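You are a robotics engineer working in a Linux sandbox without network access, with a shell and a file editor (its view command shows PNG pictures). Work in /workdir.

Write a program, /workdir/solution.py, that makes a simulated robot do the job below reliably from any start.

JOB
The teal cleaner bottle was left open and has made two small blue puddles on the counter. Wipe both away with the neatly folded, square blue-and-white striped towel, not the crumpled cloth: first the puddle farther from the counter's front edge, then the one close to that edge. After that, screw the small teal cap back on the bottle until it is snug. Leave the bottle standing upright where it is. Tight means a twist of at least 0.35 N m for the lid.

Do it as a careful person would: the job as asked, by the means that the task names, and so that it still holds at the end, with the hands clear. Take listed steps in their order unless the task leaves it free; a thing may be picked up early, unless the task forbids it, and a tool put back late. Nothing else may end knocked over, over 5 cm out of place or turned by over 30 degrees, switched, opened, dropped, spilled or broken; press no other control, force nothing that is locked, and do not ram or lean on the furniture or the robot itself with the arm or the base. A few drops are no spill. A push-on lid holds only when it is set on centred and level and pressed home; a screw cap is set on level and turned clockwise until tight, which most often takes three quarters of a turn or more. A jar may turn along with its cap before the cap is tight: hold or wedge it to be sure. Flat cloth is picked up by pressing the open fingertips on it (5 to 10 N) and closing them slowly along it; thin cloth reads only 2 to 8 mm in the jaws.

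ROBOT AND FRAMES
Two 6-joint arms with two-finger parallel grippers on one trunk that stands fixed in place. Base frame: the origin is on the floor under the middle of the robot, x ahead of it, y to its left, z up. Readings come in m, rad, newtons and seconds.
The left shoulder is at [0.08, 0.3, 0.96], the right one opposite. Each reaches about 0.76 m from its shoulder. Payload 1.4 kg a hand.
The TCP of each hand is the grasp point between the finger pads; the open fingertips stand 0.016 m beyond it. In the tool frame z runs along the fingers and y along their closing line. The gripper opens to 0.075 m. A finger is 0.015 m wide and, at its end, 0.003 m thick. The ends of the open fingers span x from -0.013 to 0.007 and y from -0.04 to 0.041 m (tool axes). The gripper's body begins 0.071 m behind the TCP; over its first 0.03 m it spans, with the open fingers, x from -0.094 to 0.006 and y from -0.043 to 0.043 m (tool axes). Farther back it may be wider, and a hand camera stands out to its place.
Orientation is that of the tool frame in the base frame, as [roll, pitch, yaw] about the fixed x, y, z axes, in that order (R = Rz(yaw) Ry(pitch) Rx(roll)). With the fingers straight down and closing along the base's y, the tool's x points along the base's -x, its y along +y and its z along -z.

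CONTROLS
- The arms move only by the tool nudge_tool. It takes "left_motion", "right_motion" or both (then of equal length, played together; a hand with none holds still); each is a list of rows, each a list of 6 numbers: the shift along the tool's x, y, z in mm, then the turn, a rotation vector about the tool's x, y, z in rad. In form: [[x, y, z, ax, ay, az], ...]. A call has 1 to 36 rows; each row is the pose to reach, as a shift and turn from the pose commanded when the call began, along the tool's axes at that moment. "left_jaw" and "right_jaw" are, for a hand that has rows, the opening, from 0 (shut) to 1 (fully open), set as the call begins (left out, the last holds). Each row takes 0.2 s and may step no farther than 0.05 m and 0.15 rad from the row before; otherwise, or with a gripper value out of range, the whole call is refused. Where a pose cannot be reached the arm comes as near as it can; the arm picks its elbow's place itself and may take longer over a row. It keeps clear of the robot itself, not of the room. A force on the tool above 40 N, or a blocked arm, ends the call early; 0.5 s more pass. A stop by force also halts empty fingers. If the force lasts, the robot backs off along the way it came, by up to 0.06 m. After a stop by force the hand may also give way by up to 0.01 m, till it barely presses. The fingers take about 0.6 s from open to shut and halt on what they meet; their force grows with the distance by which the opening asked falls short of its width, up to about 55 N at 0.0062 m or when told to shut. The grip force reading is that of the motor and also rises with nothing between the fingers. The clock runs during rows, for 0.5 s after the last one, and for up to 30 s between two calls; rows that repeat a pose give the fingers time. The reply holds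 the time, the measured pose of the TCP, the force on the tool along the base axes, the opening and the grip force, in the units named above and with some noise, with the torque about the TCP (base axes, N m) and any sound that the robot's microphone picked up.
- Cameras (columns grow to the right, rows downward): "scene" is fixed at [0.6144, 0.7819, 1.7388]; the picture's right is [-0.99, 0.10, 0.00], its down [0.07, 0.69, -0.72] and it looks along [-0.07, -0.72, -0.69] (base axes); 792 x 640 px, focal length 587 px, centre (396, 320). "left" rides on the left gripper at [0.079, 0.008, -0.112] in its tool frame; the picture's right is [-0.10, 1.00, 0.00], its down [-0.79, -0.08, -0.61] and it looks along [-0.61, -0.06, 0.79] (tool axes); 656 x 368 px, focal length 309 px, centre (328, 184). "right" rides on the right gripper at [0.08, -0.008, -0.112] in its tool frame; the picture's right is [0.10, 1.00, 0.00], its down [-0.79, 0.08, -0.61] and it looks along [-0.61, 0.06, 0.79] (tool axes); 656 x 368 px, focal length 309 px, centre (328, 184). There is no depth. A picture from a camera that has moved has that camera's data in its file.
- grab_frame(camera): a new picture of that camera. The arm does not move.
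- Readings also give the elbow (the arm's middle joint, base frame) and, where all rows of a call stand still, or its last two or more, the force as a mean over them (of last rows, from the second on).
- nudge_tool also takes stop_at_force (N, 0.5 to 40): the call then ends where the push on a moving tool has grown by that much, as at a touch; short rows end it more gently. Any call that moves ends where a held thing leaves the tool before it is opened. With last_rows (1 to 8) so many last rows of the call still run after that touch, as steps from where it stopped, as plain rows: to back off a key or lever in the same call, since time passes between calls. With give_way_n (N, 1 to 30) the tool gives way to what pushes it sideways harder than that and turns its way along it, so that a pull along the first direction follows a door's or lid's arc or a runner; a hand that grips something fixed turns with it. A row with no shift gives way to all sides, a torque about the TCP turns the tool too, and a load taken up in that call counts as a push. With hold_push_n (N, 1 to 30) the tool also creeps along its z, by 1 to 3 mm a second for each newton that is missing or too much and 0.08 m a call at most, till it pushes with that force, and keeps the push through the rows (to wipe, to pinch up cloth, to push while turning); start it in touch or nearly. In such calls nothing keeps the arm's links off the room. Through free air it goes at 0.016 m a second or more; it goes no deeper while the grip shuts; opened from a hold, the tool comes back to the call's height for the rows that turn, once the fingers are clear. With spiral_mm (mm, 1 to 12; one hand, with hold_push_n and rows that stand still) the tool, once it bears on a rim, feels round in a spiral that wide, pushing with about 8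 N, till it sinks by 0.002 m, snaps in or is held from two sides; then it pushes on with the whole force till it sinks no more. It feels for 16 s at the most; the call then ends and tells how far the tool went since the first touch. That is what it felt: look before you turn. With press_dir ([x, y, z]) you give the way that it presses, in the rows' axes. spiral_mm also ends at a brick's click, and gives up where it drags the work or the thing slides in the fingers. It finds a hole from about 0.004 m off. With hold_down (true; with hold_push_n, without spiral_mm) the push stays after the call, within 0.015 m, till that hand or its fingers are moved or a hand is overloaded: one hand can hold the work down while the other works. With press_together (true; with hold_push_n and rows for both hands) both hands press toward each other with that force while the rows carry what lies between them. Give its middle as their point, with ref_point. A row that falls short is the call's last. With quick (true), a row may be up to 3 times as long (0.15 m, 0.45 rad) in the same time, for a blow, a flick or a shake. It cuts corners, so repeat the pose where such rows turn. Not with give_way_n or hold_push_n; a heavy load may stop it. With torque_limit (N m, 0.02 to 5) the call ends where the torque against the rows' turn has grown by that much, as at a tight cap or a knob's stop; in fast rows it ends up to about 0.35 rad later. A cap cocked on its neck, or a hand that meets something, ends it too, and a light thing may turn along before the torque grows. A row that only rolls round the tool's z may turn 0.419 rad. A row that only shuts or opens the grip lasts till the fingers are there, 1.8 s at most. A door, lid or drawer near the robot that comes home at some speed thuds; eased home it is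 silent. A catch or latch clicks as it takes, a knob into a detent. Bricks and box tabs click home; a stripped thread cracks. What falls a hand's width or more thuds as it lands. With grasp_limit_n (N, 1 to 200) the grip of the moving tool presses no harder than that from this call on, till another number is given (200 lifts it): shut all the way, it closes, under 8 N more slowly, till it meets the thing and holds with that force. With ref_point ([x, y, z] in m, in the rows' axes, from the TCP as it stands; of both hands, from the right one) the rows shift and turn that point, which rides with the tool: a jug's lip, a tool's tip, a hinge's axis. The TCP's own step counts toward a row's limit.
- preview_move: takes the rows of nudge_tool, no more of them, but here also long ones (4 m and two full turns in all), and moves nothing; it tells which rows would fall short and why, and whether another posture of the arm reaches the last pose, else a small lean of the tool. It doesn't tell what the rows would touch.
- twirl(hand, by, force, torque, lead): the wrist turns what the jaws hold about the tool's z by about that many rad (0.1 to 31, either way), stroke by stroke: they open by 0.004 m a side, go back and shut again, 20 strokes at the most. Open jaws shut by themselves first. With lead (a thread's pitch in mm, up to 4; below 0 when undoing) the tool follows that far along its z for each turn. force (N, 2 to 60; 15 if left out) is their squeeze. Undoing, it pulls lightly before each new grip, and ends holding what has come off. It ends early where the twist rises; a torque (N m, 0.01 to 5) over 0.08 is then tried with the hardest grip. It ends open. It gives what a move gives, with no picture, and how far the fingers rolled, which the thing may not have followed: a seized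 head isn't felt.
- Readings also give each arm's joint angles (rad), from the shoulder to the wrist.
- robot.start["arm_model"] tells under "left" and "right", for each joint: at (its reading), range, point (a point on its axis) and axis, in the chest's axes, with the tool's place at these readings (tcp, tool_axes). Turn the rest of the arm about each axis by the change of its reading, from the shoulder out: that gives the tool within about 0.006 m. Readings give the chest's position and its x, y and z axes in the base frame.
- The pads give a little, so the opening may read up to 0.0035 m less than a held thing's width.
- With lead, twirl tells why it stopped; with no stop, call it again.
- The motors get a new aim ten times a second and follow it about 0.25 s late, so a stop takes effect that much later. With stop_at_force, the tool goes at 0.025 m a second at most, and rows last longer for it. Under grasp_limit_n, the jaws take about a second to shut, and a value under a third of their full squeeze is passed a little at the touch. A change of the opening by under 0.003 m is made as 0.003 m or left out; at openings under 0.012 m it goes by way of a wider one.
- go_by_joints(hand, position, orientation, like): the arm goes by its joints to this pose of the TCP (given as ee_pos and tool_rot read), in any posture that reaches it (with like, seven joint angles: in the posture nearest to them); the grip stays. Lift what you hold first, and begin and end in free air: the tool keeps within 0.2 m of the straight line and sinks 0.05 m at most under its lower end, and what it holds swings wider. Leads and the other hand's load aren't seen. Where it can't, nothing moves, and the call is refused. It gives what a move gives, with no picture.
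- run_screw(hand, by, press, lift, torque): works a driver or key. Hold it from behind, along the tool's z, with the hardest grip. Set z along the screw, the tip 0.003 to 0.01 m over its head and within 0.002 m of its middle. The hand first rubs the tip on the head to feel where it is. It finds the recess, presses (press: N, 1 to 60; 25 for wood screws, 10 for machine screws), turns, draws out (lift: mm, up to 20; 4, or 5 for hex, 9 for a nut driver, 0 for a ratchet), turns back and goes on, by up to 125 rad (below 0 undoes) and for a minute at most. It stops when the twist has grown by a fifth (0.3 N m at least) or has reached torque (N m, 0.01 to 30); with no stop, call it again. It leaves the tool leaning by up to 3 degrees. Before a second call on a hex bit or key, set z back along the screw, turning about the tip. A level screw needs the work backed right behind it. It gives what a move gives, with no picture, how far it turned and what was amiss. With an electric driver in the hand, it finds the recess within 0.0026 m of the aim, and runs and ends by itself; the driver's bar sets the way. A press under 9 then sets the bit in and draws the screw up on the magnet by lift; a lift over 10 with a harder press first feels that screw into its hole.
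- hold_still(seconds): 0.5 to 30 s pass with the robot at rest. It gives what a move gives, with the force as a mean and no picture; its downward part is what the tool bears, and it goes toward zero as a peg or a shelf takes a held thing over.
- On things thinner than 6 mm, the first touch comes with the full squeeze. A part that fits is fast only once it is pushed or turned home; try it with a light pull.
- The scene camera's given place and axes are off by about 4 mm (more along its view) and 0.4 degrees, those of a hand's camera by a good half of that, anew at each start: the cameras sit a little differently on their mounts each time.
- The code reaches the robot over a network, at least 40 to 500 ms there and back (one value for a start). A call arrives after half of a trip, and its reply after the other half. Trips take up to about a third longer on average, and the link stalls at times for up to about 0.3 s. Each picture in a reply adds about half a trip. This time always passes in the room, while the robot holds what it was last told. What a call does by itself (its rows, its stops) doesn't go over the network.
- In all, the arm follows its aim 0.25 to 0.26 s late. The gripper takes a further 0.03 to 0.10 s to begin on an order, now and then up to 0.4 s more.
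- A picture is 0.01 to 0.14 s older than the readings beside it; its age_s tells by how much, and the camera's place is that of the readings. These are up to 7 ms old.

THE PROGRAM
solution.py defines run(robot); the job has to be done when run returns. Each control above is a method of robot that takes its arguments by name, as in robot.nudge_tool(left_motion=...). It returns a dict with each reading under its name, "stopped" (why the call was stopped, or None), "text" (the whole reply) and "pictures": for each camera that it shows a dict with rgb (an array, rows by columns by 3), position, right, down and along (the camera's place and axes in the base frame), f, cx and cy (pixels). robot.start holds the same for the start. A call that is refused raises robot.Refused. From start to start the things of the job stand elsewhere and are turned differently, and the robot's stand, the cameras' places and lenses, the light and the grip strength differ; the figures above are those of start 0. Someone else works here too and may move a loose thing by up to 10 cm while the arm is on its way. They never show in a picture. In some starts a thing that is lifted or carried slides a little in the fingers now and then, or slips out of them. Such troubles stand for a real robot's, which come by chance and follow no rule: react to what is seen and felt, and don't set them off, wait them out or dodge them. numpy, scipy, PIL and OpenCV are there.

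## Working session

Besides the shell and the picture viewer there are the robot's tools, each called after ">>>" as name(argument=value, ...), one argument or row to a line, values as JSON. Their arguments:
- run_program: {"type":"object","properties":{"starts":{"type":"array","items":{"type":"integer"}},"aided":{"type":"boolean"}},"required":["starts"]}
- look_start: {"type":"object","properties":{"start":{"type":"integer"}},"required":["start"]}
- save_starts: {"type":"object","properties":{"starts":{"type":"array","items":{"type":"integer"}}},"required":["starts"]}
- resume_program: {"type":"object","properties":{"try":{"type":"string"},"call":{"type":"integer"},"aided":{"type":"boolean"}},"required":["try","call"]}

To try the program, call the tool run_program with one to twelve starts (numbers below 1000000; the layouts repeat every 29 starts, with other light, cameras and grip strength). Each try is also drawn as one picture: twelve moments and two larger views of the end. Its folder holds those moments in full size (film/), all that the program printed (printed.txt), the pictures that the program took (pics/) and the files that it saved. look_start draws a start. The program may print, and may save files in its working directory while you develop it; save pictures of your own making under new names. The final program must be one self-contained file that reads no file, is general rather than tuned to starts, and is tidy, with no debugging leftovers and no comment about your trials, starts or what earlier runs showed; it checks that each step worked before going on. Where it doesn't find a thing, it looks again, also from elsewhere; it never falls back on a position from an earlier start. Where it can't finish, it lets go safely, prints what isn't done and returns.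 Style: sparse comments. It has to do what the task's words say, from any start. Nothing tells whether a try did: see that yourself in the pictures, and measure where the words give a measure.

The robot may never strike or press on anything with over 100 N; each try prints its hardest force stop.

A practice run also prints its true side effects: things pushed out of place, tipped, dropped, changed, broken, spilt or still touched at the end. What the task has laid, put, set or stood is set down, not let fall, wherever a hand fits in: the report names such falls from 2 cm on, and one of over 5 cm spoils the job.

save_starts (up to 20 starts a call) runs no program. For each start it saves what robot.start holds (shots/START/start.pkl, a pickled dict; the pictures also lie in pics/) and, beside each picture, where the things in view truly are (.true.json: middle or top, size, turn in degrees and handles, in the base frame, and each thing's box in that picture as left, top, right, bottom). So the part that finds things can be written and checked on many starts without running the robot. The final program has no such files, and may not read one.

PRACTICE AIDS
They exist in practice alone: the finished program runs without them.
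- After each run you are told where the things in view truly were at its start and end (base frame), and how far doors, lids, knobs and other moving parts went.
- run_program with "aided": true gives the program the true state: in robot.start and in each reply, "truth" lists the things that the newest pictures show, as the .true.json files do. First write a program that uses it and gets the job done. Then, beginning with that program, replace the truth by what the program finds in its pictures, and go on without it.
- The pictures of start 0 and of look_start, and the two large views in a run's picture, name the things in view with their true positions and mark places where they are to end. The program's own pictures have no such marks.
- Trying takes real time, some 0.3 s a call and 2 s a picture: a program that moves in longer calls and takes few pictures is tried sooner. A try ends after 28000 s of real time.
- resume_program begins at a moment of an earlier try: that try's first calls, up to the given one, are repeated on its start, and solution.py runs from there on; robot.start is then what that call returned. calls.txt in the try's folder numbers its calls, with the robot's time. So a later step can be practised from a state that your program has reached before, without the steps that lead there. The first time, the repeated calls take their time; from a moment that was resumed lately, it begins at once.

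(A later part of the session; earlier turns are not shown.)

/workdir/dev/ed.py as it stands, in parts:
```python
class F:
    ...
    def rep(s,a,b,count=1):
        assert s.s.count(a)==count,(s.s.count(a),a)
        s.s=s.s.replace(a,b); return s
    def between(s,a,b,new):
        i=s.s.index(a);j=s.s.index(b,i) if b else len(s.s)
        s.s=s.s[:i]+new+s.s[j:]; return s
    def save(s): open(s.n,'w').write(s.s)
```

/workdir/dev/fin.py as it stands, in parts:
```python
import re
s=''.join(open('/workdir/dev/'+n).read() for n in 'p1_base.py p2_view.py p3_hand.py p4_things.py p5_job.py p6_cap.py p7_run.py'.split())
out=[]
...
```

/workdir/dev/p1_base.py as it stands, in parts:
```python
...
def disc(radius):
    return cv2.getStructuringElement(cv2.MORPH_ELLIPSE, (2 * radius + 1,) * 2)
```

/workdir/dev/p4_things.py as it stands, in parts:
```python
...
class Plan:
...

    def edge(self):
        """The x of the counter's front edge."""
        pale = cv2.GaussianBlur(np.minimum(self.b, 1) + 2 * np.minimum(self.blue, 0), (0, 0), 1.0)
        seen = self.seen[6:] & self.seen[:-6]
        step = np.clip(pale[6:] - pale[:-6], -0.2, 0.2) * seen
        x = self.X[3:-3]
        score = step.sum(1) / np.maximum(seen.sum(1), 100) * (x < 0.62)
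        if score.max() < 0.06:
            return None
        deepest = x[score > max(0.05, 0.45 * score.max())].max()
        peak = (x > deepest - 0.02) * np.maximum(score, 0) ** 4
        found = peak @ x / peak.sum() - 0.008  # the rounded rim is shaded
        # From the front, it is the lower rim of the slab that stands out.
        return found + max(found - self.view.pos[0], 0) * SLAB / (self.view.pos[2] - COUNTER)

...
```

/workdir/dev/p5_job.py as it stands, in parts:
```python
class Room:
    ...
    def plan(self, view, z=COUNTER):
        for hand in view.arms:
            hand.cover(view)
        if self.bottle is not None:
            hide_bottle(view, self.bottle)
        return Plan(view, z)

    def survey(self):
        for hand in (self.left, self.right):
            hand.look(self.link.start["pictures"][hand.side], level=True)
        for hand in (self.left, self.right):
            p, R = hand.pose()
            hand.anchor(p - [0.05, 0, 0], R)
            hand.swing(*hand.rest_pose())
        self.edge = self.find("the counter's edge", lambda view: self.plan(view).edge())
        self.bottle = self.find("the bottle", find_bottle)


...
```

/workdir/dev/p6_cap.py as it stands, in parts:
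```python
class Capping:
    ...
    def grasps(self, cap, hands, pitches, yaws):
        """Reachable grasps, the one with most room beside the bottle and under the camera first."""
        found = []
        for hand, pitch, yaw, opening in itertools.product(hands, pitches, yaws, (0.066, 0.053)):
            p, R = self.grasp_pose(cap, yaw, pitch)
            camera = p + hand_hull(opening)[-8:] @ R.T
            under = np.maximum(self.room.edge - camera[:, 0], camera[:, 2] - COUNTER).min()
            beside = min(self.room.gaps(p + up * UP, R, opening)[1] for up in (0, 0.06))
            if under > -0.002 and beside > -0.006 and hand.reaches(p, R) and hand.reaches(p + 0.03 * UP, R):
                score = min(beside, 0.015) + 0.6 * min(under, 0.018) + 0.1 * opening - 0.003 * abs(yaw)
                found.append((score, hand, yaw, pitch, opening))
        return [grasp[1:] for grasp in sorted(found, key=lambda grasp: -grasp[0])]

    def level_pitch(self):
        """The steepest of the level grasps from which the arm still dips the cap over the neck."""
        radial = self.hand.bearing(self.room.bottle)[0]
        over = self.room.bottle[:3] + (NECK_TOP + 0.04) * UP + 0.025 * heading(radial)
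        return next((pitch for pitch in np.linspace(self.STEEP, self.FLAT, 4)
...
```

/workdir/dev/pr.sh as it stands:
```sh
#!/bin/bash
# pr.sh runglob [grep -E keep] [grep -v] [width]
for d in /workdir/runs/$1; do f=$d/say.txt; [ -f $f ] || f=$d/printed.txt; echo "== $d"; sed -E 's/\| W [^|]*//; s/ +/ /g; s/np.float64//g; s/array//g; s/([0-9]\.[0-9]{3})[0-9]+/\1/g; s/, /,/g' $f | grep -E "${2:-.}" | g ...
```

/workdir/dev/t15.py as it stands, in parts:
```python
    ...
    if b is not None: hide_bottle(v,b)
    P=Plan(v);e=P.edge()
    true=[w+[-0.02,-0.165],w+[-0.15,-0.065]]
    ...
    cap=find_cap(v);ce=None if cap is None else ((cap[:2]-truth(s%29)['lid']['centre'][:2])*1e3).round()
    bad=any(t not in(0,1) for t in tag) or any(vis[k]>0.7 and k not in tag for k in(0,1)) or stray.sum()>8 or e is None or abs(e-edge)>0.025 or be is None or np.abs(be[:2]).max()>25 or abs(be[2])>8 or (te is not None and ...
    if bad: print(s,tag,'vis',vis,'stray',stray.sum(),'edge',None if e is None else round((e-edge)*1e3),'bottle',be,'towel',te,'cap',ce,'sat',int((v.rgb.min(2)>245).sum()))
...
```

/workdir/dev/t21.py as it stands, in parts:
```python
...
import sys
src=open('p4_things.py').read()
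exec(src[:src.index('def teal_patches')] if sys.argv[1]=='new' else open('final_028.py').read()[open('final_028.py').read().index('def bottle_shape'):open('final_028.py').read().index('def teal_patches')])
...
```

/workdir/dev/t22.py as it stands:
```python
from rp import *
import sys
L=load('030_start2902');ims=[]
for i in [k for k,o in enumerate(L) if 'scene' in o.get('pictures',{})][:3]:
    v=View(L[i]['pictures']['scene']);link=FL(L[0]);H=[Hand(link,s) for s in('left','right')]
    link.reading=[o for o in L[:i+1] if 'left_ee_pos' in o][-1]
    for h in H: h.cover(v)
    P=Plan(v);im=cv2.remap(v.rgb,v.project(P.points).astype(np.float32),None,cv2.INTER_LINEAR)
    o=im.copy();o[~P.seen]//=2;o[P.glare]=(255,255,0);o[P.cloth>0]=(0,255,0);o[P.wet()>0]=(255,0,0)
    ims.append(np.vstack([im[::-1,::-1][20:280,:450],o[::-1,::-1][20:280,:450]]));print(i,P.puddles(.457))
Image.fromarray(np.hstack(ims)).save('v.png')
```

```bash
cd /workdir/dev; cat > /tmp/e.py <<'EOF'
from ed import F
f=F('p4_things.py')
f.rep('''    def edge(self):
''','''    def edge(self, contrast=0.06):
''').rep("if score.max() < 0.06:","if score.max() < contrast:")
f.between("        found = []\n        for k in np.argsort(-areas):",None,'''        found = []
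        for k in np.argsort(-areas):
            if k and 6e-4 < areas[k] < 6e-3:
                patch = (labels == k).astype(np.uint8)
                around = (cv2.dilate(patch, disc(10)) > cv2.dilate(patch, disc(3))) & self.seen
                points = self.points[patch > 0][:, :2]
                narrow, wide = np.sqrt(np.linalg.eigvalsh(np.cov(points.T)))
                # Unlike a blue thing, a puddle lets nearly all of the counter's blue through.
                if (bare[around].sum() > 0.8 * around.sum() and wide < 3 * narrow
                        and np.median(self.b[patch > 0]) > 0.82 * np.median(self.b[around])):
                    found.append(points.mean(0))
        return found


''').save()
F('p5_job.py').rep("self.plan(view).edge())","self.plan(view).edge(contrast=0.125))").save()
EOF
PYTHONPATH=. python3 /tmp/e.py; export OMP_NUM_THREADS=1; sed -i 's/e=P.edge()/e=P.edge(0.125)/; s/np.abs(te).max()>25/np.abs(te).max()>35/' t15.py; (python3 t15.py $(seq 0 149) > /tmp/a.txt & python3 t15.py $(seq 150 299) > /tmp/b.txt; wait); cat /tmp/a.txt /tmp/b.txt; python3 t22.py; ./mk.sh p4_things.py p5_job.py p6_cap.py p7_run.py noskip.py dbg.py
```

```text
12 [0, 1] vis [1.0, 1.0] stray 23 edge -16 bottle [-8.  8.  6.] towel [-10.  20.] cap [-13.  17.] sat 984
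87 [1] vis [1.0, 1.0] stray 0 edge 8 bottle [ 3. 12. -2.] towel [8. 2.] cap [7. 9.] sat 1453
100 [1] vis [1.0, 1.0] stray 3 edge 13 bottle [  8. -10.   0.] towel [ 10. -28.] cap [ 10. -12.] sat 0
[[0.55   0.73   0.88   0.17  ]
 [0.59   0.7784 0.92   0.1784]
 [0.66   0.85   1.     0.2   ]
 [0.84   1.0332 1.2216 0.22  ]
 [1.05   1.3    1.55   0.23  ]]
171 [1, 0] vis [1.0, 1.0] stray 0 edge 8 bottle [10. 11. 16.] towel [8. 4.] cap [ 7. 11.] sat 623
173 [0] vis [1.0, 0.2] stray 0 edge 9 bottle [  7. -13.   2.] towel [ 4. -4.] cap [ 16. -33.] sat 304
217 [1, 0] vis [1.0, 1.0] stray 14 edge -1 bottle [ 0. -3.  2.] towel [ -6. -32.] cap [ -1. -13.] sat 92
242 [] vis [0.0, 0.0] stray 0 edge None bottle [ 2. -9.  1.] towel [-4.  0.] cap None sat 0
251 [1, 0] vis [1.0, 1.0] stray 0 edge 5 bottle None towel [  4. -22.] cap None sat 780
270 [] vis [0.0, 0.0] stray 0 edge None bottle [  1. -17.   2.] towel [-6. -8.] cap [ 12. -37.] sat 542
[[0.56   0.73   0.87   0.14  ]
 [0.5774 0.7574 0.9    0.17  ]
 [0.65   0.84   0.99   0.2   ]
 [0.8026 1.0026 1.1752 0.22  ]
 [1.04   1.22   1.43   0.23  ]]
0 [array([0.6508, 0.1329]), array([0.519, 0.233])]
5 [array([0.6508, 0.1329]), array([0.519, 0.233])]
6 [array([0.6508, 0.133 ]), array([0.519 , 0.2329])]
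```

>>> run_program(
  starts=[2902,242,270,251,100,171,173,217,128,12,157,266],
  aided=true,
)

```text
start 2902: the program ran to its end; ended at 294 s after 209 calls; force stops 0; side effects: none; picture: runs/041_start2902/film.png
truly, at the start (base frame, m): folded tea towel middle [0.68, 0.3, 0.922], turned -90.0 degrees; cleaner bottle middle [0.543, -0.16, 1.038], turned -169.0 degrees; lid middle [0.55, -0.08, 0.926], turned -90.0 degrees; utensil drawer middle [0.688, 0.228, 0.727], slid to 0.0 (shut 0.0, open 0.42); towel drawer middle [0.687, -0.44, 0.725], slid to 0.0 (shut 0.0, open 0.42); dish cloth middle [0.702, 0.532, 0.927], its own corners [[0.622, 0.569, 0.915], [0.635, 0.51, 0.916], [0.769, 0.43, 0.915], [0.778, 0.639, 0.915]], 53% lying open; mug middle [0.805, -0.38, 0.961], turned -120.0 degrees
truly, at the end (base frame, m): folded tea towel middle [0.678, 0.288, 0.922], turned -94.0 degrees; cleaner bottle middle [0.525, -0.158, 1.038], turned -172.0 degrees; lid middle [0.525, -0.158, 1.154], turned 67.0 degrees
truly, parts that move: utensil drawer slides from 0 (shut) to 420 (open) mm: 0 at the start, 0 to 0 on the way, 0 at the end; towel drawer slides from 0 (shut) to 420 (open) mm: 0 at the start, 0 to 0 on the way, 0 at the end
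[209] Both puddles are wiped and the cap is tight.

start 242: the program ran to its end; ended at 374 s after 223 calls; force stops 0; side effects: none; picture: runs/041_start242/film.png
truly, at the start (base frame, m): folded tea towel middle [0.68, 0.35, 0.922], turned -90.0 degrees; cleaner bottle middle [0.631, -0.084, 1.038], turned -66.0 degrees; lid middle [0.55, -0.03, 0.926], turned -90.0 degrees; utensil drawer middle [0.688, 0.278, 0.727], slid to 0.0 (shut 0.0, open 0.42); towel drawer middle [0.687, -0.39, 0.725], slid to 0.0 (shut 0.0, open 0.42); dish cloth middle [0.702, 0.582, 0.927], its own corners [[0.622, 0.619, 0.915], [0.635, 0.56, 0.916], [0.769, 0.48, 0.915], [0.778, 0.689, 0.915]], 53% lying open; mug middle [0.805, -0.33, 0.961], turned -120.0 degrees
truly, at the end (base frame, m): folded tea towel middle [0.68, 0.35, 0.922], turned -101.0 degrees; cleaner bottle middle [0.628, -0.087, 1.038], turned -70.0 degrees
truly, parts that move: utensil drawer slides from 0 (shut) to 420 (open) mm: 0 at the start, 0 to 0 on the way, 0 at the end; towel drawer slides from 0 (shut) to 420 (open) mm: 0 at the start, 0 to 0 on the way, 0 at the end
[223] Both puddles are wiped and the cap is tight.

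start 270: the program ran to its end; ended at 387 s after 281 calls; force stops 0; side effects: none; picture: runs/041_start270/film.png
truly, at the start (base frame, m): folded tea towel middle [0.68, 0.35, 0.922], turned -90.0 degrees; cleaner bottle middle [0.673, -0.148, 1.038], turned 121.0 degrees; lid middle [0.55, -0.03, 0.926], turned -90.0 degrees; utensil drawer middle [0.688, 0.278, 0.727], slid to 0.0 (shut 0.0, open 0.42); towel drawer middle [0.687, -0.39, 0.725], slid to 0.0 (shut 0.0, open 0.42); dish cloth middle [0.702, 0.582, 0.927], its own corners [[0.622, 0.619, 0.915], [0.635, 0.56, 0.916], [0.769, 0.48, 0.915], [0.778, 0.689, 0.915]], 53% lying open; mug middle [0.805, -0.33, 0.961], turned -120.0 degrees
truly, at the end (base frame, m): folded tea towel middle [0.68, 0.346, 0.922], turned -94.0 degrees; cleaner bottle middle [0.667, -0.161, 1.038], turned 120.0 degrees
truly, parts that move: utensil drawer slides from 0 (shut) to 420 (open) mm: 0 at the start, 0 to 0 on the way, 0 at the end; towel drawer slides from 0 (shut) to 420 (open) mm: 0 at the start, 0 to 0 on the way, 0 at the end
[281] Both puddles are wiped and the cap is tight.

start 251: the program ran to its end; ended at 678 s after 433 calls; force stops 0; side effects: none; picture: runs/041_start251/film.png
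truly, at the start (base frame, m): folded tea towel middle [0.68, 0.3, 0.922], turned -90.0 degrees; cleaner bottle middle [0.55, -0.199, 1.038], turned -82.0 degrees; lid middle [0.55, -0.08, 0.926], turned -90.0 degrees; utensil drawer middle [0.688, 0.228, 0.727], slid to 0.0 (shut 0.0, open 0.42); towel drawer middle [0.687, -0.44, 0.725], slid to 0.0 (shut 0.0, open 0.42); dish cloth middle [0.702, 0.532, 0.927], its own corners [[0.622, 0.569, 0.915], [0.635, 0.51, 0.916], [0.769, 0.43, 0.915], [0.778, 0.639, 0.915]], 53% lying open
truly, at the end (base frame, m): folded tea towel middle [0.687, 0.309, 0.922], turned -84.0 degrees; cleaner bottle middle [0.547, -0.194, 1.038], turned -84.0 degrees; lid middle [0.547, -0.194, 1.154], turned 55.0 degrees
truly, parts that move: utensil drawer slides from 0 (shut) to 420 (open) mm: 0 at the start, 0 to 0 on the way, 0 at the end; towel drawer slides from 0 (shut) to 420 (open) mm: 0 at the start, 0 to 0 on the way, 0 at the end
[70] Trouble: the right hand cannot reach [ 0.63 -0.05  1.03].
[255] Trouble: the bottle slipped while it was moved.
[292] Trouble: the bottle slipped while it was moved.
[330] Trouble: the bottle slipped while it was moved.
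[366] Trouble: the bottle slipped while it was moved.
[395] Trouble: the bottle slipped while it was moved.
[433] Both puddles are wiped and the cap is tight.

start 100: the program ran to its end; ended at 353 s after 232 calls; force stops 0; side effects: none; picture: runs/041_start100/film.png
truly, at the start (base frame, m): folded tea towel middle [0.73, 0.35, 0.922], turned -90.0 degrees; cleaner bottle middle [0.66, -0.236, 1.038], turned -20.0 degrees; lid middle [0.6, -0.03, 0.926], turned -90.0 degrees; utensil drawer middle [0.738, 0.278, 0.727], slid to 0.0 (shut 0.0, open 0.42); towel drawer middle [0.737, -0.39, 0.725], slid to 0.0 (shut 0.0, open 0.42)
truly, at the end (base frame, m): folded tea towel middle [0.729, 0.355, 0.922], turned -84.0 degrees; cleaner bottle middle [0.655, -0.236, 1.038], turned -16.0 degrees; lid middle [0.655, -0.236, 1.154], turned 37.0 degrees
truly, parts that move: utensil drawer slides from 0 (shut) to 420 (open) mm: 0 at the start, 0 to 0 on the way, 0 at the end; towel drawer slides from 0 (shut) to 420 (open) mm: 0 at the start, 0 to 0 on the way, 0 at the end
[232] Both puddles are wiped and the cap is tight.

start 171: the program ran to its end; ended at 396 s after 284 calls; force stops 0; side effects: none; picture: runs/041_start171/film.png
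truly, at the start (base frame, m): folded tea towel middle [0.68, 0.3, 0.922], turned -90.0 degrees; cleaner bottle middle [0.646, -0.204, 1.038], turned -61.0 degrees; lid middle [0.55, -0.08, 0.926], turned -90.0 degrees; utensil drawer middle [0.688, 0.228, 0.727], slid to 0.0 (shut 0.0, open 0.42); towel drawer middle [0.687, -0.44, 0.725], slid to 0.0 (shut 0.0, open 0.42); dish cloth middle [0.702, 0.532, 0.927], its own corners [[0.622, 0.569, 0.915], [0.635, 0.51, 0.916], [0.769, 0.43, 0.915], [0.778, 0.639, 0.915]], 53% lying open; mug middle [0.805, -0.38, 0.961], turned -120.0 degrees
truly, at the end (base frame, m): folded tea towel middle [0.683, 0.293, 0.922], turned -98.0 degrees; cleaner bottle middle [0.647, -0.209, 1.038], turned -69.0 degrees; lid middle [0.647, -0.209, 1.154], turned 22.0 degrees
truly, parts that move: utensil drawer slides from 0 (shut) to 420 (open) mm: 0 at the start, 0 to 0 on the way, 0 at the end; towel drawer slides from 0 (shut) to 420 (open) mm: 0 at the start, 0 to 0 on the way, 0 at the end
[143] Trouble: the bottle slipped while it was moved.
[284] Both puddles are wiped and the cap is tight.

start 173: the program ran to its end; ended at 331 s after 220 calls; force stops 0; side effects: none; picture: runs/041_start173/film.png
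truly, at the start (base frame, m): folded tea towel middle [0.68, 0.35, 0.922], turned -90.0 degrees; cleaner bottle middle [0.644, -0.054, 1.038], turned -94.0 degrees; lid middle [0.55, -0.03, 0.926], turned -90.0 degrees; utensil drawer middle [0.688, 0.278, 0.727], slid to 0.0 (shut 0.0, open 0.42); towel drawer middle [0.687, -0.39, 0.725], slid to 0.0 (shut 0.0, open 0.42); dish cloth middle [0.702, 0.582, 0.927], its own corners [[0.622, 0.619, 0.915], [0.635, 0.56, 0.916], [0.769, 0.48, 0.915], [0.778, 0.689, 0.915]], 53% lying open; mug middle [0.805, -0.33, 0.961], turned -120.0 degrees
truly, at the end (base frame, m): folded tea towel middle [0.674, 0.34, 0.922], turned -101.0 degrees; cleaner bottle middle [0.637, -0.057, 1.038], turned -93.0 degrees
truly, parts that move: utensil drawer slides from 0 (shut) to 420 (open) mm: 0 at the start, 0 to 0 on the way, 0 at the end; towel drawer slides from 0 (shut) to 420 (open) mm: 0 at the start, 0 to 0 on the way, 0 at the end
[220] Both puddles are wiped and the cap is tight.

start 217: the program ran to its end; ended at 442 s after 252 calls; force stops 0; side effects: none; picture: runs/041_start217/film.png
truly, at the start (base frame, m): folded tea towel middle [0.68, 0.3, 0.922], turned -90.0 degrees; cleaner bottle middle [0.533, -0.304, 1.038], turned -158.0 degrees; lid middle [0.55, -0.08, 0.926], turned -90.0 degrees; utensil drawer middle [0.688, 0.228, 0.727], slid to 0.0 (shut 0.0, open 0.42); dish cloth middle [0.702, 0.532, 0.927], its own corners [[0.622, 0.569, 0.915], [0.635, 0.51, 0.916], [0.769, 0.43, 0.915], [0.778, 0.639, 0.915]], 53% lying open; towel drawer middle [0.687, -0.44, 0.725], slid to 0.0 (shut 0.0, open 0.42)
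truly, at the end (base frame, m): folded tea towel middle [0.678, 0.312, 0.922], turned -89.0 degrees; cleaner bottle middle [0.528, -0.294, 1.038], turned -157.0 degrees; lid middle [0.528, -0.294, 1.154], turned 49.0 degrees
truly, parts that move: utensil drawer slides from 0 (shut) to 420 (open) mm: 0 at the start, 0 to 0 on the way, 0 at the end; towel drawer slides from 0 (shut) to 420 (open) mm: 0 at the start, 0 to 0 on the way, 0 at the end
[252] Both puddles are wiped and the cap is tight.

start 128: the program ran to its end; ended at 330 s after 234 calls; force stops 0; side effects: none; picture: runs/041_start128/film.png
truly, at the start (base frame, m): folded tea towel middle [0.68, 0.3, 0.922], turned -90.0 degrees; cleaner bottle middle [0.627, -0.282, 1.038], turned 148.0 degrees; lid middle [0.55, -0.08, 0.926], turned -90.0 degrees; utensil drawer middle [0.688, 0.228, 0.727], slid to 0.0 (shut 0.0, open 0.42); towel drawer middle [0.687, -0.44, 0.725], slid to 0.0 (shut 0.0, open 0.42); dish cloth middle [0.702, 0.532, 0.927], its own corners [[0.622, 0.569, 0.915], [0.635, 0.51, 0.916], [0.769, 0.43, 0.915], [0.778, 0.639, 0.915]], 53% lying open
truly, at the end (base frame, m): folded tea towel middle [0.694, 0.306, 0.922], turned -95.0 degrees; cleaner bottle middle [0.62, -0.281, 1.038], turned 147.0 degrees; lid middle [0.62, -0.281, 1.154], turned 32.0 degrees
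truly, parts that move: utensil drawer slides from 0 (shut) to 420 (open) mm: 0 at the start, 0 to 0 on the way, 0 at the end; towel drawer slides from 0 (shut) to 420 (open) mm: 0 at the start, 0 to 0 on the way, 0 at the end
[234] Both puddles are wiped and the cap is tight.

start 12: the program ran to its end; ended at 342 s after 226 calls; force stops 0; side effects: none; picture: runs/041_start12/film.png
truly, at the start (base frame, m): folded tea towel middle [0.68, 0.3, 0.922], turned -90.0 degrees; cleaner bottle middle [0.627, -0.282, 1.038], turned 148.0 degrees; lid middle [0.55, -0.08, 0.926], turned -90.0 degrees; utensil drawer middle [0.688, 0.228, 0.727], slid to 0.0 (shut 0.0, open 0.42); towel drawer middle [0.687, -0.44, 0.725], slid to 0.0 (shut 0.0, open 0.42); dish cloth middle [0.702, 0.532, 0.927], its own corners [[0.622, 0.569, 0.915], [0.635, 0.51, 0.916], [0.769, 0.43, 0.915], [0.778, 0.639, 0.915]], 53% lying open
truly, at the end (base frame, m): folded tea towel middle [0.684, 0.317, 0.922], turned -82.0 degrees; cleaner bottle middle [0.623, -0.277, 1.038], turned 150.0 degrees; lid middle [0.623, -0.277, 1.154], turned 42.0 degrees
truly, parts that move: utensil drawer slides from 0 (shut) to 420 (open) mm: 0 at the start, 0 to 0 on the way, 0 at the end; towel drawer slides from 0 (shut) to 420 (open) mm: 0 at the start, 0 to 0 on the way, 0 at the end
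[226] Both puddles are wiped and the cap is tight.

start 157: the program ran to its end; ended at 325 s after 248 calls; force stops 0; side effects: none; picture: runs/041_start157/film.png
truly, at the start (base frame, m): folded tea towel middle [0.68, 0.3, 0.922], turned -90.0 degrees; cleaner bottle middle [0.627, -0.282, 1.038], turned 148.0 degrees; lid middle [0.55, -0.08, 0.926], turned -90.0 degrees; utensil drawer middle [0.688, 0.228, 0.727], slid to 0.0 (shut 0.0, open 0.42); towel drawer middle [0.687, -0.44, 0.725], slid to 0.0 (shut 0.0, open 0.42); dish cloth middle [0.702, 0.532, 0.927], its own corners [[0.622, 0.569, 0.915], [0.635, 0.51, 0.916], [0.769, 0.43, 0.915], [0.778, 0.639, 0.915]], 53% lying open; mug middle [0.805, -0.38, 0.961], turned -120.0 degrees
truly, at the end (base frame, m): folded tea towel middle [0.686, 0.314, 0.922], turned -85.0 degrees; cleaner bottle middle [0.621, -0.279, 1.038], turned 149.0 degrees; lid middle [0.621, -0.279, 1.153], turned 28.0 degrees
truly, parts that move: utensil drawer slides from 0 (shut) to 420 (open) mm: 0 at the start, 0 to 0 on the way, 0 at the end; towel drawer slides from 0 (shut) to 420 (open) mm: 0 at the start, 0 to 0 on the way, 0 at the end
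[208] Trouble: the bottle slipped while it was moved.
[248] Both puddles are wiped and the cap is tight.

start 266: the program ran to its end; ended at 354 s after 255 calls; force stops 0; side effects: none; picture: runs/041_start266/film.png
truly, at the start (base frame, m): folded tea towel middle [0.68, 0.3, 0.922], turned -90.0 degrees; cleaner bottle middle [0.564, -0.193, 1.038], turned 2.0 degrees; lid middle [0.55, -0.08, 0.926], turned -90.0 degrees; utensil drawer middle [0.688, 0.228, 0.727], slid to 0.0 (shut 0.0, open 0.42); towel drawer middle [0.687, -0.44, 0.725], slid to 0.0 (shut 0.0, open 0.42); dish cloth middle [0.702, 0.532, 0.927], its own corners [[0.622, 0.569, 0.915], [0.635, 0.51, 0.916], [0.769, 0.43, 0.915], [0.778, 0.639, 0.915]], 53% lying open; mug middle [0.805, -0.38, 0.961], turned -120.0 degrees
truly, at the end (base frame, m): folded tea towel middle [0.681, 0.312, 0.922], turned -94.0 degrees; cleaner bottle middle [0.557, -0.197, 1.038], turned 4.0 degrees; lid middle [0.557, -0.197, 1.154], turned 62.0 degrees
truly, parts that move: utensil drawer slides from 0 (shut) to 420 (open) mm: 0 at the start, 0 to 0 on the way, 0 at the end; towel drawer slides from 0 (shut) to 420 (open) mm: 0 at the start, 0 to 0 on the way, 0 at the end
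[255] Both puddles are wiped and the cap is tight.
```

```bash
cd /workdir/dev; ./pr.sh '041_start251' . 'hook|twist|towel|hold |hover|pressed|wet' 200 | head -150
```

```text
== /workdir/runs/041_start251
<19> puddles [([0.665 ,0.120]),([0.535,0.220])] | B [0.55,-0.199,1.038] -82.0 0 C [0.55,-0.08,0.926] -90.0 0
<69> cap [ 0.580 -0.166 0.926 ] [ 0.536 -0.197 0.919 1.695] | B [0.55,-0.199,1.038] -82.0 0 C [0.55,-0.08,0.926] -90.0 0
Trouble: the right hand cannot reach [ 0.63 -0.05 1.03].
<71> bottle [ 0.551 -0.206 0.941 1.787] 102.438 0.452 | B [0.55,-0.199,1.038] -82.0 0 C [0.55,-0.08,0.926] -90.0 0
<74> bottle [ 0.569 -0.193 0.915 1.735] 99.462 0.591 | B [0.55,-0.199,1.038] -82.0 0 C [0.55,-0.08,0.926] -90.0 0
<75> cap [ 0.527 -0.142 0.926 ] [ 0.569 -0.193 0.914 1.735] | B [0.55,-0.199,1.038] -82.0 0 C [0.55,-0.08,0.926] -90.0 0
<78> inspect [ 0.539 -0.195 0.917 1.633] 0.380 0.456 0.461 | B [0.55,-0.199,1.038] -82.0 0 C [0.55,-0.08,0.926] -90.0 0
<82> cap [ 0.527 -0.142 0.926 ] [ 0.569 -0.193 0.914 1.735] | B [0.55,-0.199,1.038] -82.0 0 C [0.55,-0.08,0.926] -90.0 0
<87> inspect [ 0.538 -0.196 0.917 1.649] 0.369 0.456 0.456 | B [0.55,-0.199,1.038] -82.0 0 C [0.55,-0.08,0.926] -90.0 0
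<91> cap [ 0.527 -0.142 0.926 ] [ 0.569 -0.193 0.914 1.735] | B [0.55,-0.199,1.038] -82.0 0 C [0.55,-0.08,0.926] -90.0 0
<96> inspect [ 0.537 -0.196 0.918 1.732] 0.397 0.457 0.456 | B [0.55,-0.199,1.038] -82.0 0 C [0.55,-0.08,0.926] -90.0 0
<99> cap [ 0.567 -0.073 0.926 ] [ 0.569 -0.193 0.914 1.735] | B [0.55,-0.199,1.038] -82.0 0 C [0.55,-0.08,0.926] -90.0 0
<103> inspect [ 0.533 -0.196 0.921 1.819] 0.285 0.447 0.457 | B [0.55,-0.199,1.038] -82.0 0 C [0.55,-0.08,0.926] -90.0 0
<103> close look [ 0.544 -0.074 0.926 ] [-0.023 -0.000 0. ] | B [0.55,-0.199,1.038] -82.0 0 C [0.55,-0.08,0.926] -90.0 0
<103> bottle now [ 0.545 -0.196 0.914 1.735] | B [0.55,-0.199,1.038] -82.0 0 C [0.55,-0.08,0.926] -90.0 0
<103> grasp right [ 0. 11.] 0.066 | B [0.55,-0.199,1.038] -82.0 0 C [0.55,-0.08,0.926] -90.0 0
<106> close look [ 0.539 -0.079 0.932] | B [0.55,-0.199,1.038] -82.0 0 C [0.55,-0.08,0.926] -90.0 0
<114> at cap [1.431 0.793 4.511] | B [0.55,-0.199,1.038] -82.0 0 C [0.55,-0.08,0.926] -90.0 0
<115> gripped 0.037 | B [0.55,-0.199,1.038] -82.0 0 C [0.55,-0.077,0.926] -91.0 0
<118> bottle [ 0.554 -0.207 0.918 1.711] 98.057 0.566 | B [0.55,-0.199,1.038] -82.0 0 C [0.449,-0.215,1.175] -78.0 2
<119> sight [ 0.536 -0.199 1.157] held [-4.949 2.611 -8.558] [ 0. 10.7 0.3] [0.9 0.1] 1.0 [-103.307 -16.540 26.921] | B [0.55,-0.199,1.038] -82.0 0 C [0.449,-0.216,1.175] -78.0 2
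<121> dip [ 7. 43.827] | B [0.55,-0.199,1.038] -82.0 0 C [0.549,-0.2,1.196] -79.0 1
<124> sight [ 0.533 -0.197 1.155] held [-5.338 2.922 -9.214] [ 0. 11.3 0.4] [3.8 5.3] 0.91 [ 3.916 -0.526 43.751] | B [0.55,-0.199,1.038] -82.0 0 C [0.555,-0.199,1.19] -39.0 8
<127> sight [ 0.532 -0.195 1.156] held [-5.341 2.914 -8.852] [ 0. 11.3 0.4] [4. 5.3] 0.89 [ 4.040 -0.266 36.482] | B [0.55,-0.199,1.038] -82.0 0 C [0.555,-0.199,1.183] -39.0 8
<140> seated [ 1.110 -1.150 -0.493] | B [0.55,-0.199,1.038] -82.0 1 C [0.552,-0.199,1.157] -39.0 1
<143> bottle [ 0.547 -0.211 0.925 1.083] 62.065 0.612 | B [0.544,-0.199,1.039] -120.0 1 C [0.545,-0.198,1.157] -126.0 1
<143> engaged [87.483 51.492] [-0.896 -2.954 -0.043] | B [0.544,-0.199,1.039] -120.0 1 C [0.545,-0.198,1.157] -126.0 1
<147> regrip [ 0.526 -0.197 1.168] [ 0.531 -0.196 1.165] | B [0.543,-0.201,1.038] -120.0 0 C [0.543,-0.201,1.156] -126.0 0
<154> bottle [ 0.540 -0.210 0.931 0.850] 48.724 0.693 | B [0.537,-0.196,1.039] -135.0 2 C [0.538,-0.193,1.156] 147.0 2
<154> engaged [ 88. 126.151] [-1.731 -1.639 -1.767 ] | B [0.537,-0.196,1.039] -135.0 2 C [0.538,-0.193,1.156] 147.0 2
<158> regrip [ 0.517 -0.198 1.165] [ 0.526 -0.197 1.168] | B [0.536,-0.2,1.038] -134.0 0 C [0.536,-0.2,1.155] 147.0 0
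<165> bottle [ 0.536 -0.204 0.918 0.619] 35.516 0.608 | B [0.532,-0.195,1.039] -146.0 1 C [0.534,-0.194,1.155] 60.0 1
<165> engaged [ 88. 200.943] [-0.597 -0.060 -1.649] | B [0.532,-0.195,1.039] -146.0 1 C [0.534,-0.194,1.155] 60.0 1
<169> regrip [ 0.513 -0.194 1.166 ] [ 0.517 -0.198 1.165] | B [0.531,-0.197,1.038] -146.0 0 C [0.531,-0.197,1.154] 60.0 0
<178> bottle [ 0.529 -0.191 0.912 -0.030] -1.770 0.701 | B [0.525,-0.185,1.038] 175.0 1 C [0.526,-0.183,1.154] -26.0 1
<178> engaged [ 88. 251.656] [-1.734 3.813 -3.636] | B [0.525,-0.185,1.038] 175.0 1 C [0.526,-0.183,1.154] -26.0 1
<182> regrip [ 0.504 -0.186 1.162] [ 0.513 -0.194 1.166 ] | B [0.523,-0.186,1.038] 175.0 0 C [0.523,-0.186,1.154] -26.0 0
<188> bottle [ 0.522 -0.181 0.898 -1.267 ] -72.596 0.527 | B [0.518,-0.18,1.038] 108.0 0 C [0.519,-0.18,1.154] -94.0 0
<191> bottle [ 0.539 -0.177 0.912 -1.277 ] -73.169 0.603 | B [0.518,-0.18,1.038] 108.0 0 C [0.519,-0.18,1.154] -94.0 0
<191> engaged [ 69.592 249.849] [-2.078 1.878 -0.552] | B [0.518,-0.18,1.038] 108.0 0 C [0.519,-0.18,1.154] -94.0 0
<195> regrip [ 0.499 -0.179 1.164 ] [ 0.504 -0.186 1.162] | B [0.518,-0.18,1.038] 108.0 0 C [0.518,-0.18,1.154] -94.0 0
<202> left sees [ 0.535 -0.171 0.911 -1.280] 0.462 | B [0.518,-0.18,1.038] 108.0 0 C [0.518,-0.18,1.154] -94.0 0
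<204> left sees [ 0.533 -0.167 0.908 -1.301] 0.418 | B [0.518,-0.18,1.038] 108.0 0 C [0.518,-0.18,1.154] -94.0 0
<210> left grip 0.057 [ 1.253 -1.005 2.498] | B [0.517,-0.18,1.038] 108.0 0 C [0.518,-0.18,1.154] -94.0 0
<229> bottle [ 0.52 -0.181 0.897 -1.324] -75.905 0.491 | B [0.515,-0.181,1.038] 105.0 0 C [0.515,-0.181,1.154] -116.0 0
<232> bottle [ 0.535 -0.174 0.911 -1.268] -72.697 0.690 | B [0.515,-0.181,1.038] 106.0 0 C [0.515,-0.181,1.154] -116.0 0
<232> back [ 32.839 -15.410 0. ] 170.755 | B [0.515,-0.181,1.038] 106.0 0 C [0.515,-0.181,1.154] -116.0 0
<236> regrip [ 0.499 -0.183 1.163] [ 0.499 -0.179 1.164 ] | B [0.515,-0.181,1.038] 106.0 0 C [0.515,-0.181,1.154] -116.0 0
<248> lifted 5.100 8.186 0.995 | B [0.518,-0.178,1.044] 106.0 0 C [0.518,-0.178,1.16] -115.0 0
<250> carry 13.476 4.876 | B [0.523,-0.176,1.049] 116.0 1 C [0.522,-0.176,1.164] -106.0 1
<252> carry 13.868 4.632 | B [0.526,-0.176,1.048] 126.0 0 C [0.526,-0.176,1.164] -96.0 0
<254> carry 13.329 4.416 | B [0.529,-0.179,1.048] 135.0 0 C [0.529,-0.179,1.164] -87.0 0
 <255> STOP stopped in row 3 (right hand): the arm was blocked; the commanded pose is now the measured one
Trouble: the bottle slipped while it was moved.
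<260> bottle [ 0.531 -0.188 0.904 -0.597] -34.258 0.728 | B [0.527,-0.185,1.038] 145.0 0 C [0.527,-0.185,1.154] -77.0 0
<260> back [ 0.397 -7.454 0. ] 132.316 | B [0.527,-0.185,1.038] 145.0 0 C [0.527,-0.185,1.154] -77.0 0
<263> rise 35.0 | B [0.527,-0.185,1.038] 145.0 0 C [0.527,-0.185,1.154] -77.0 0
<265> rise 28.000 | B [0.527,-0.185,1.038] 145.0 0 C [0.527,-0.185,1.154] -77.0 0
<268> regrip [ 0.511 -0.185 1.163] [ 0.513 -0.183 1.163] | B [0.527,-0.185,1.038] 145.0 0 C [0.527,-0.185,1.154] -77.0 0
<276> regrip [ 0.508 -0.187 1.162] [ 0.511 -0.185 1.163] | B [0.525,-0.185,1.038] 145.0 0 C [0.525,-0.185,1.154] -77.0 0
<285> lifted 2.7 6.399 0.996 | B [0.522,-0.184,1.042] 145.0 2 C [0.526,-0.182,1.158] -77.0 2
<287> carry 4.782 2.910 | B [0.526,-0.181,1.04] 154.0 2 C [0.529,-0.18,1.156] -67.0 2
<289> carry 7.774 2.972 | B [0.528,-0.183,1.043] 164.0 2 C [0.532,-0.182,1.158] -58.0 2
<291> carry 6.522 3.096 | B [0.53,-0.185,1.041] 173.0 2 C [0.534,-0.184,1.157] -49.0 2
 <292> STOP stopped in row 3 (right hand): the arm was blocked; the commanded pose is now the measured one
Trouble: the bottle slipped while it was moved.
<297> bottle [ 0.530 -0.193 0.909 0.007] 0.441 0.852 | B [0.526,-0.188,1.038] -178.0 0 C [0.526,-0.188,1.154] -39.0 0
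<297> back [ 1.356 -2.68 0. ] 97.616 | B [0.526,-0.188,1.038] -178.0 0 C [0.526,-0.188,1.154] -39.0 0
<300> rise 35.0 | B [0.526,-0.188,1.038] -178.0 0 C [0.526,-0.188,1.154] -39.0 0
<302> rise 28.000 | B [0.526,-0.188,1.038] -178.0 0 C [0.526,-0.188,1.154] -39.0 0
<305> regrip [ 0.510 -0.187 1.163] [ 0.512 -0.185 1.163] | B [0.526,-0.188,1.038] -178.0 0 C [0.526,-0.188,1.154] -39.0 0
<313> regrip [ 0.508 -0.19 1.162 ] [ 0.510 -0.187 1.163] | B [0.525,-0.188,1.038] -178.0 0 C [0.525,-0.188,1.154] -39.0 0
<323> lifted 3.300 10.980 0.997 | B [0.526,-0.185,1.048] -177.0 1 C [0.526,-0.184,1.163] -38.0 1
<325> carry 7.503 3.374 | B [0.527,-0.183,1.042] -167.0 1 C [0.529,-0.181,1.158] -28.0 1
<327> carry 6.735 3.488 | B [0.529,-0.185,1.042] -157.0 1 C [0.531,-0.183,1.158] -19.0 1
<329> carry 9.794 3.448 | B [0.531,-0.185,1.045] -148.0 1 C [0.533,-0.184,1.161] -9.0 1
 <330> STOP stopped in row 3 (right hand): the arm was blocked; the commanded pose is now the measured one
Trouble: the bottle slipped while it was moved.
<335> bottle [ 0.531 -0.193 0.902 0.698] 40.010 0.695 | B [0.528,-0.19,1.038] -138.0 0 C [0.528,-0.19,1.154] 0.0 0
<335> back [ 0.184 -2.966 0. ] 58.046 | B [0.528,-0.19,1.038] -138.0 0 C [0.528,-0.19,1.154] 0.0 0
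<338> rise 35.0 | B [0.528,-0.19,1.038] -138.0 0 C [0.528,-0.19,1.154] 0.0 0
<340> rise 28.000 | B [0.528,-0.19,1.038] -138.0 0 C [0.528,-0.19,1.154] 0.0 0
<343> regrip [ 0.512 -0.190 1.163 ] [ 0.514 -0.188 1.163] | B [0.528,-0.19,1.038] -138.0 0 C [0.528,-0.19,1.154] 0.0 0
<351> regrip [ 0.510 -0.191 1.162] [ 0.512 -0.190 1.163 ] | B [0.527,-0.191,1.038] -138.0 0 C [0.527,-0.191,1.154] 0.0 0
<361> lifted 3.900 7.048 0.998 | B [0.525,-0.187,1.042] -137.0 1 C [0.527,-0.186,1.158] 1.0 1
<363> carry 11.190 3.790 | B [0.532,-0.184,1.046] -128.0 0 C [0.532,-0.184,1.162] 11.0 0
<365> carry 12.045 3.638 | B [0.535,-0.187,1.047] -118.0 0 C [0.536,-0.186,1.162] 20.0 0
 <366> STOP stopped in row 3 (right hand): the arm was blocked; the commanded pose is now the measured one
Trouble: the bottle slipped while it was moved.
<371> bottle [ 0.534 -0.191 0.900 1.222] 70.067 0.637 | B [0.53,-0.19,1.038] -108.0 0 C [0.53,-0.19,1.154] 30.0 0
<371> back [-2.346 -4.386 0. ] 27.990 | B [0.53,-0.19,1.038] -108.0 0 C [0.53,-0.19,1.154] 30.0 0
<374> rise 35.0 | B [0.53,-0.19,1.038] -108.0 0 C [0.53,-0.19,1.154] 30.0 0
<376> rise 28.000 | B [0.53,-0.19,1.038] -108.0 0 C [0.53,-0.19,1.154] 30.0 0
<379> regrip [ 0.514 -0.189 1.163 ] [ 0.516 -0.187 1.163] | B [0.53,-0.19,1.038] -108.0 0 C [0.53,-0.19,1.154] 30.0 0
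 <388> STOP stopped in row 3 (right hand): the arm was blocked; the commanded pose is now the measured one
 <389> STOP stopped in row 4 (right hand): the arm was blocked; the commanded pose is now the measured one
 <390> STOP stopped in row 4 (right hand): the arm was blocked; the commanded pose is now the measured one
 <391> STOP stopped in row 5 (right hand): the arm was blocked; the commanded pose is now the measured one
 <392> STOP stopped in row 5 (right hand): the arm was blocked; the commanded pose is now the measured one
 <393> STOP stopped in row 5 (right hand): the arm was blocked; the commanded pose is now the measured one
<394> lifted 6.300 17.777 1.043 | B [0.529,-0.189,1.056] -108.0 1 C [0.526,-0.188,1.171] 31.0 1
 <395> STOP stopped in row 4 (right hand): the arm was blocked; the commanded pose is now the measured one
Trouble: the bottle slipped while it was moved.
<400> bottle [ 0.536 -0.196 0.903 1.406] 80.583 0.581 | B [0.533,-0.193,1.038] -98.0 0 C [0.533,-0.193,1.154] 41.0 0
<400> back [-4.832 0.463 0. ] 17.473 | B [0.533,-0.193,1.038] -98.0 0 C [0.533,-0.193,1.154] 41.0 0
<403> rise 35.0 | B [0.533,-0.193,1.038] -98.0 0 C [0.533,-0.193,1.154] 41.0 0
<405> rise 28.000 | B [0.533,-0.193,1.038] -98.0 0 C [0.533,-0.193,1.154] 41.0 0
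<408> regrip [ 0.516 -0.192 1.163 ] [ 0.518 -0.191 1.163] | B [0.533,-0.193,1.038] -98.0 0 C [0.533,-0.193,1.154] 41.0 0
<415> lifted 1.5 11.607 1.001 | B [0.536,-0.192,1.048] -98.0 1 C [0.533,-0.19,1.163] 41.0 1
<417> carry 15.737 1.163 | B [0.541,-0.192,1.052] -90.0 2 C [0.538,-0.192,1.168] 49.0 2
<419> carry 16.724 0.776 | B [0.547,-0.194,1.053] -81.0 1 C [0.545,-0.195,1.169] 58.0 1
<421> bottle [ 0.552 -0.196 0.897 1.648] 94.434 0.388 | B [0.546,-0.195,1.038] -81.0 1 C [0.547,-0.195,1.154] 58.0 1
<424> bottle [ 0.565 -0.187 0.912 1.753] 100.466 0.619 | B [0.546,-0.195,1.038] -81.0 1 C [0.547,-0.195,1.154] 58.0 1
<424> back [-0.854 1.489 0. ] -2.409 | B [0.546,-0.195,1.038] -81.0 1 C [0.547,-0.195,1.154] 58.0 1
<429> bottle [ 0.550 -0.198 0.903 1.712] 98.135 0.528 | B [0.547,-0.194,1.038] -84.0 0 C [0.547,-0.194,1.154] 55.0 0
<432> bottle [ 0.565 -0.186 0.913 1.710] 97.998 0.620 | B [0.547,-0.194,1.038] -84.0 0 C [0.547,-0.194,1.154] 55.0 0
<433> end | B [0.547,-0.194,1.038] -84.0 0 C [0.547,-0.194,1.154] 55.0 0
Both puddles are wiped and the cap is tight.
```

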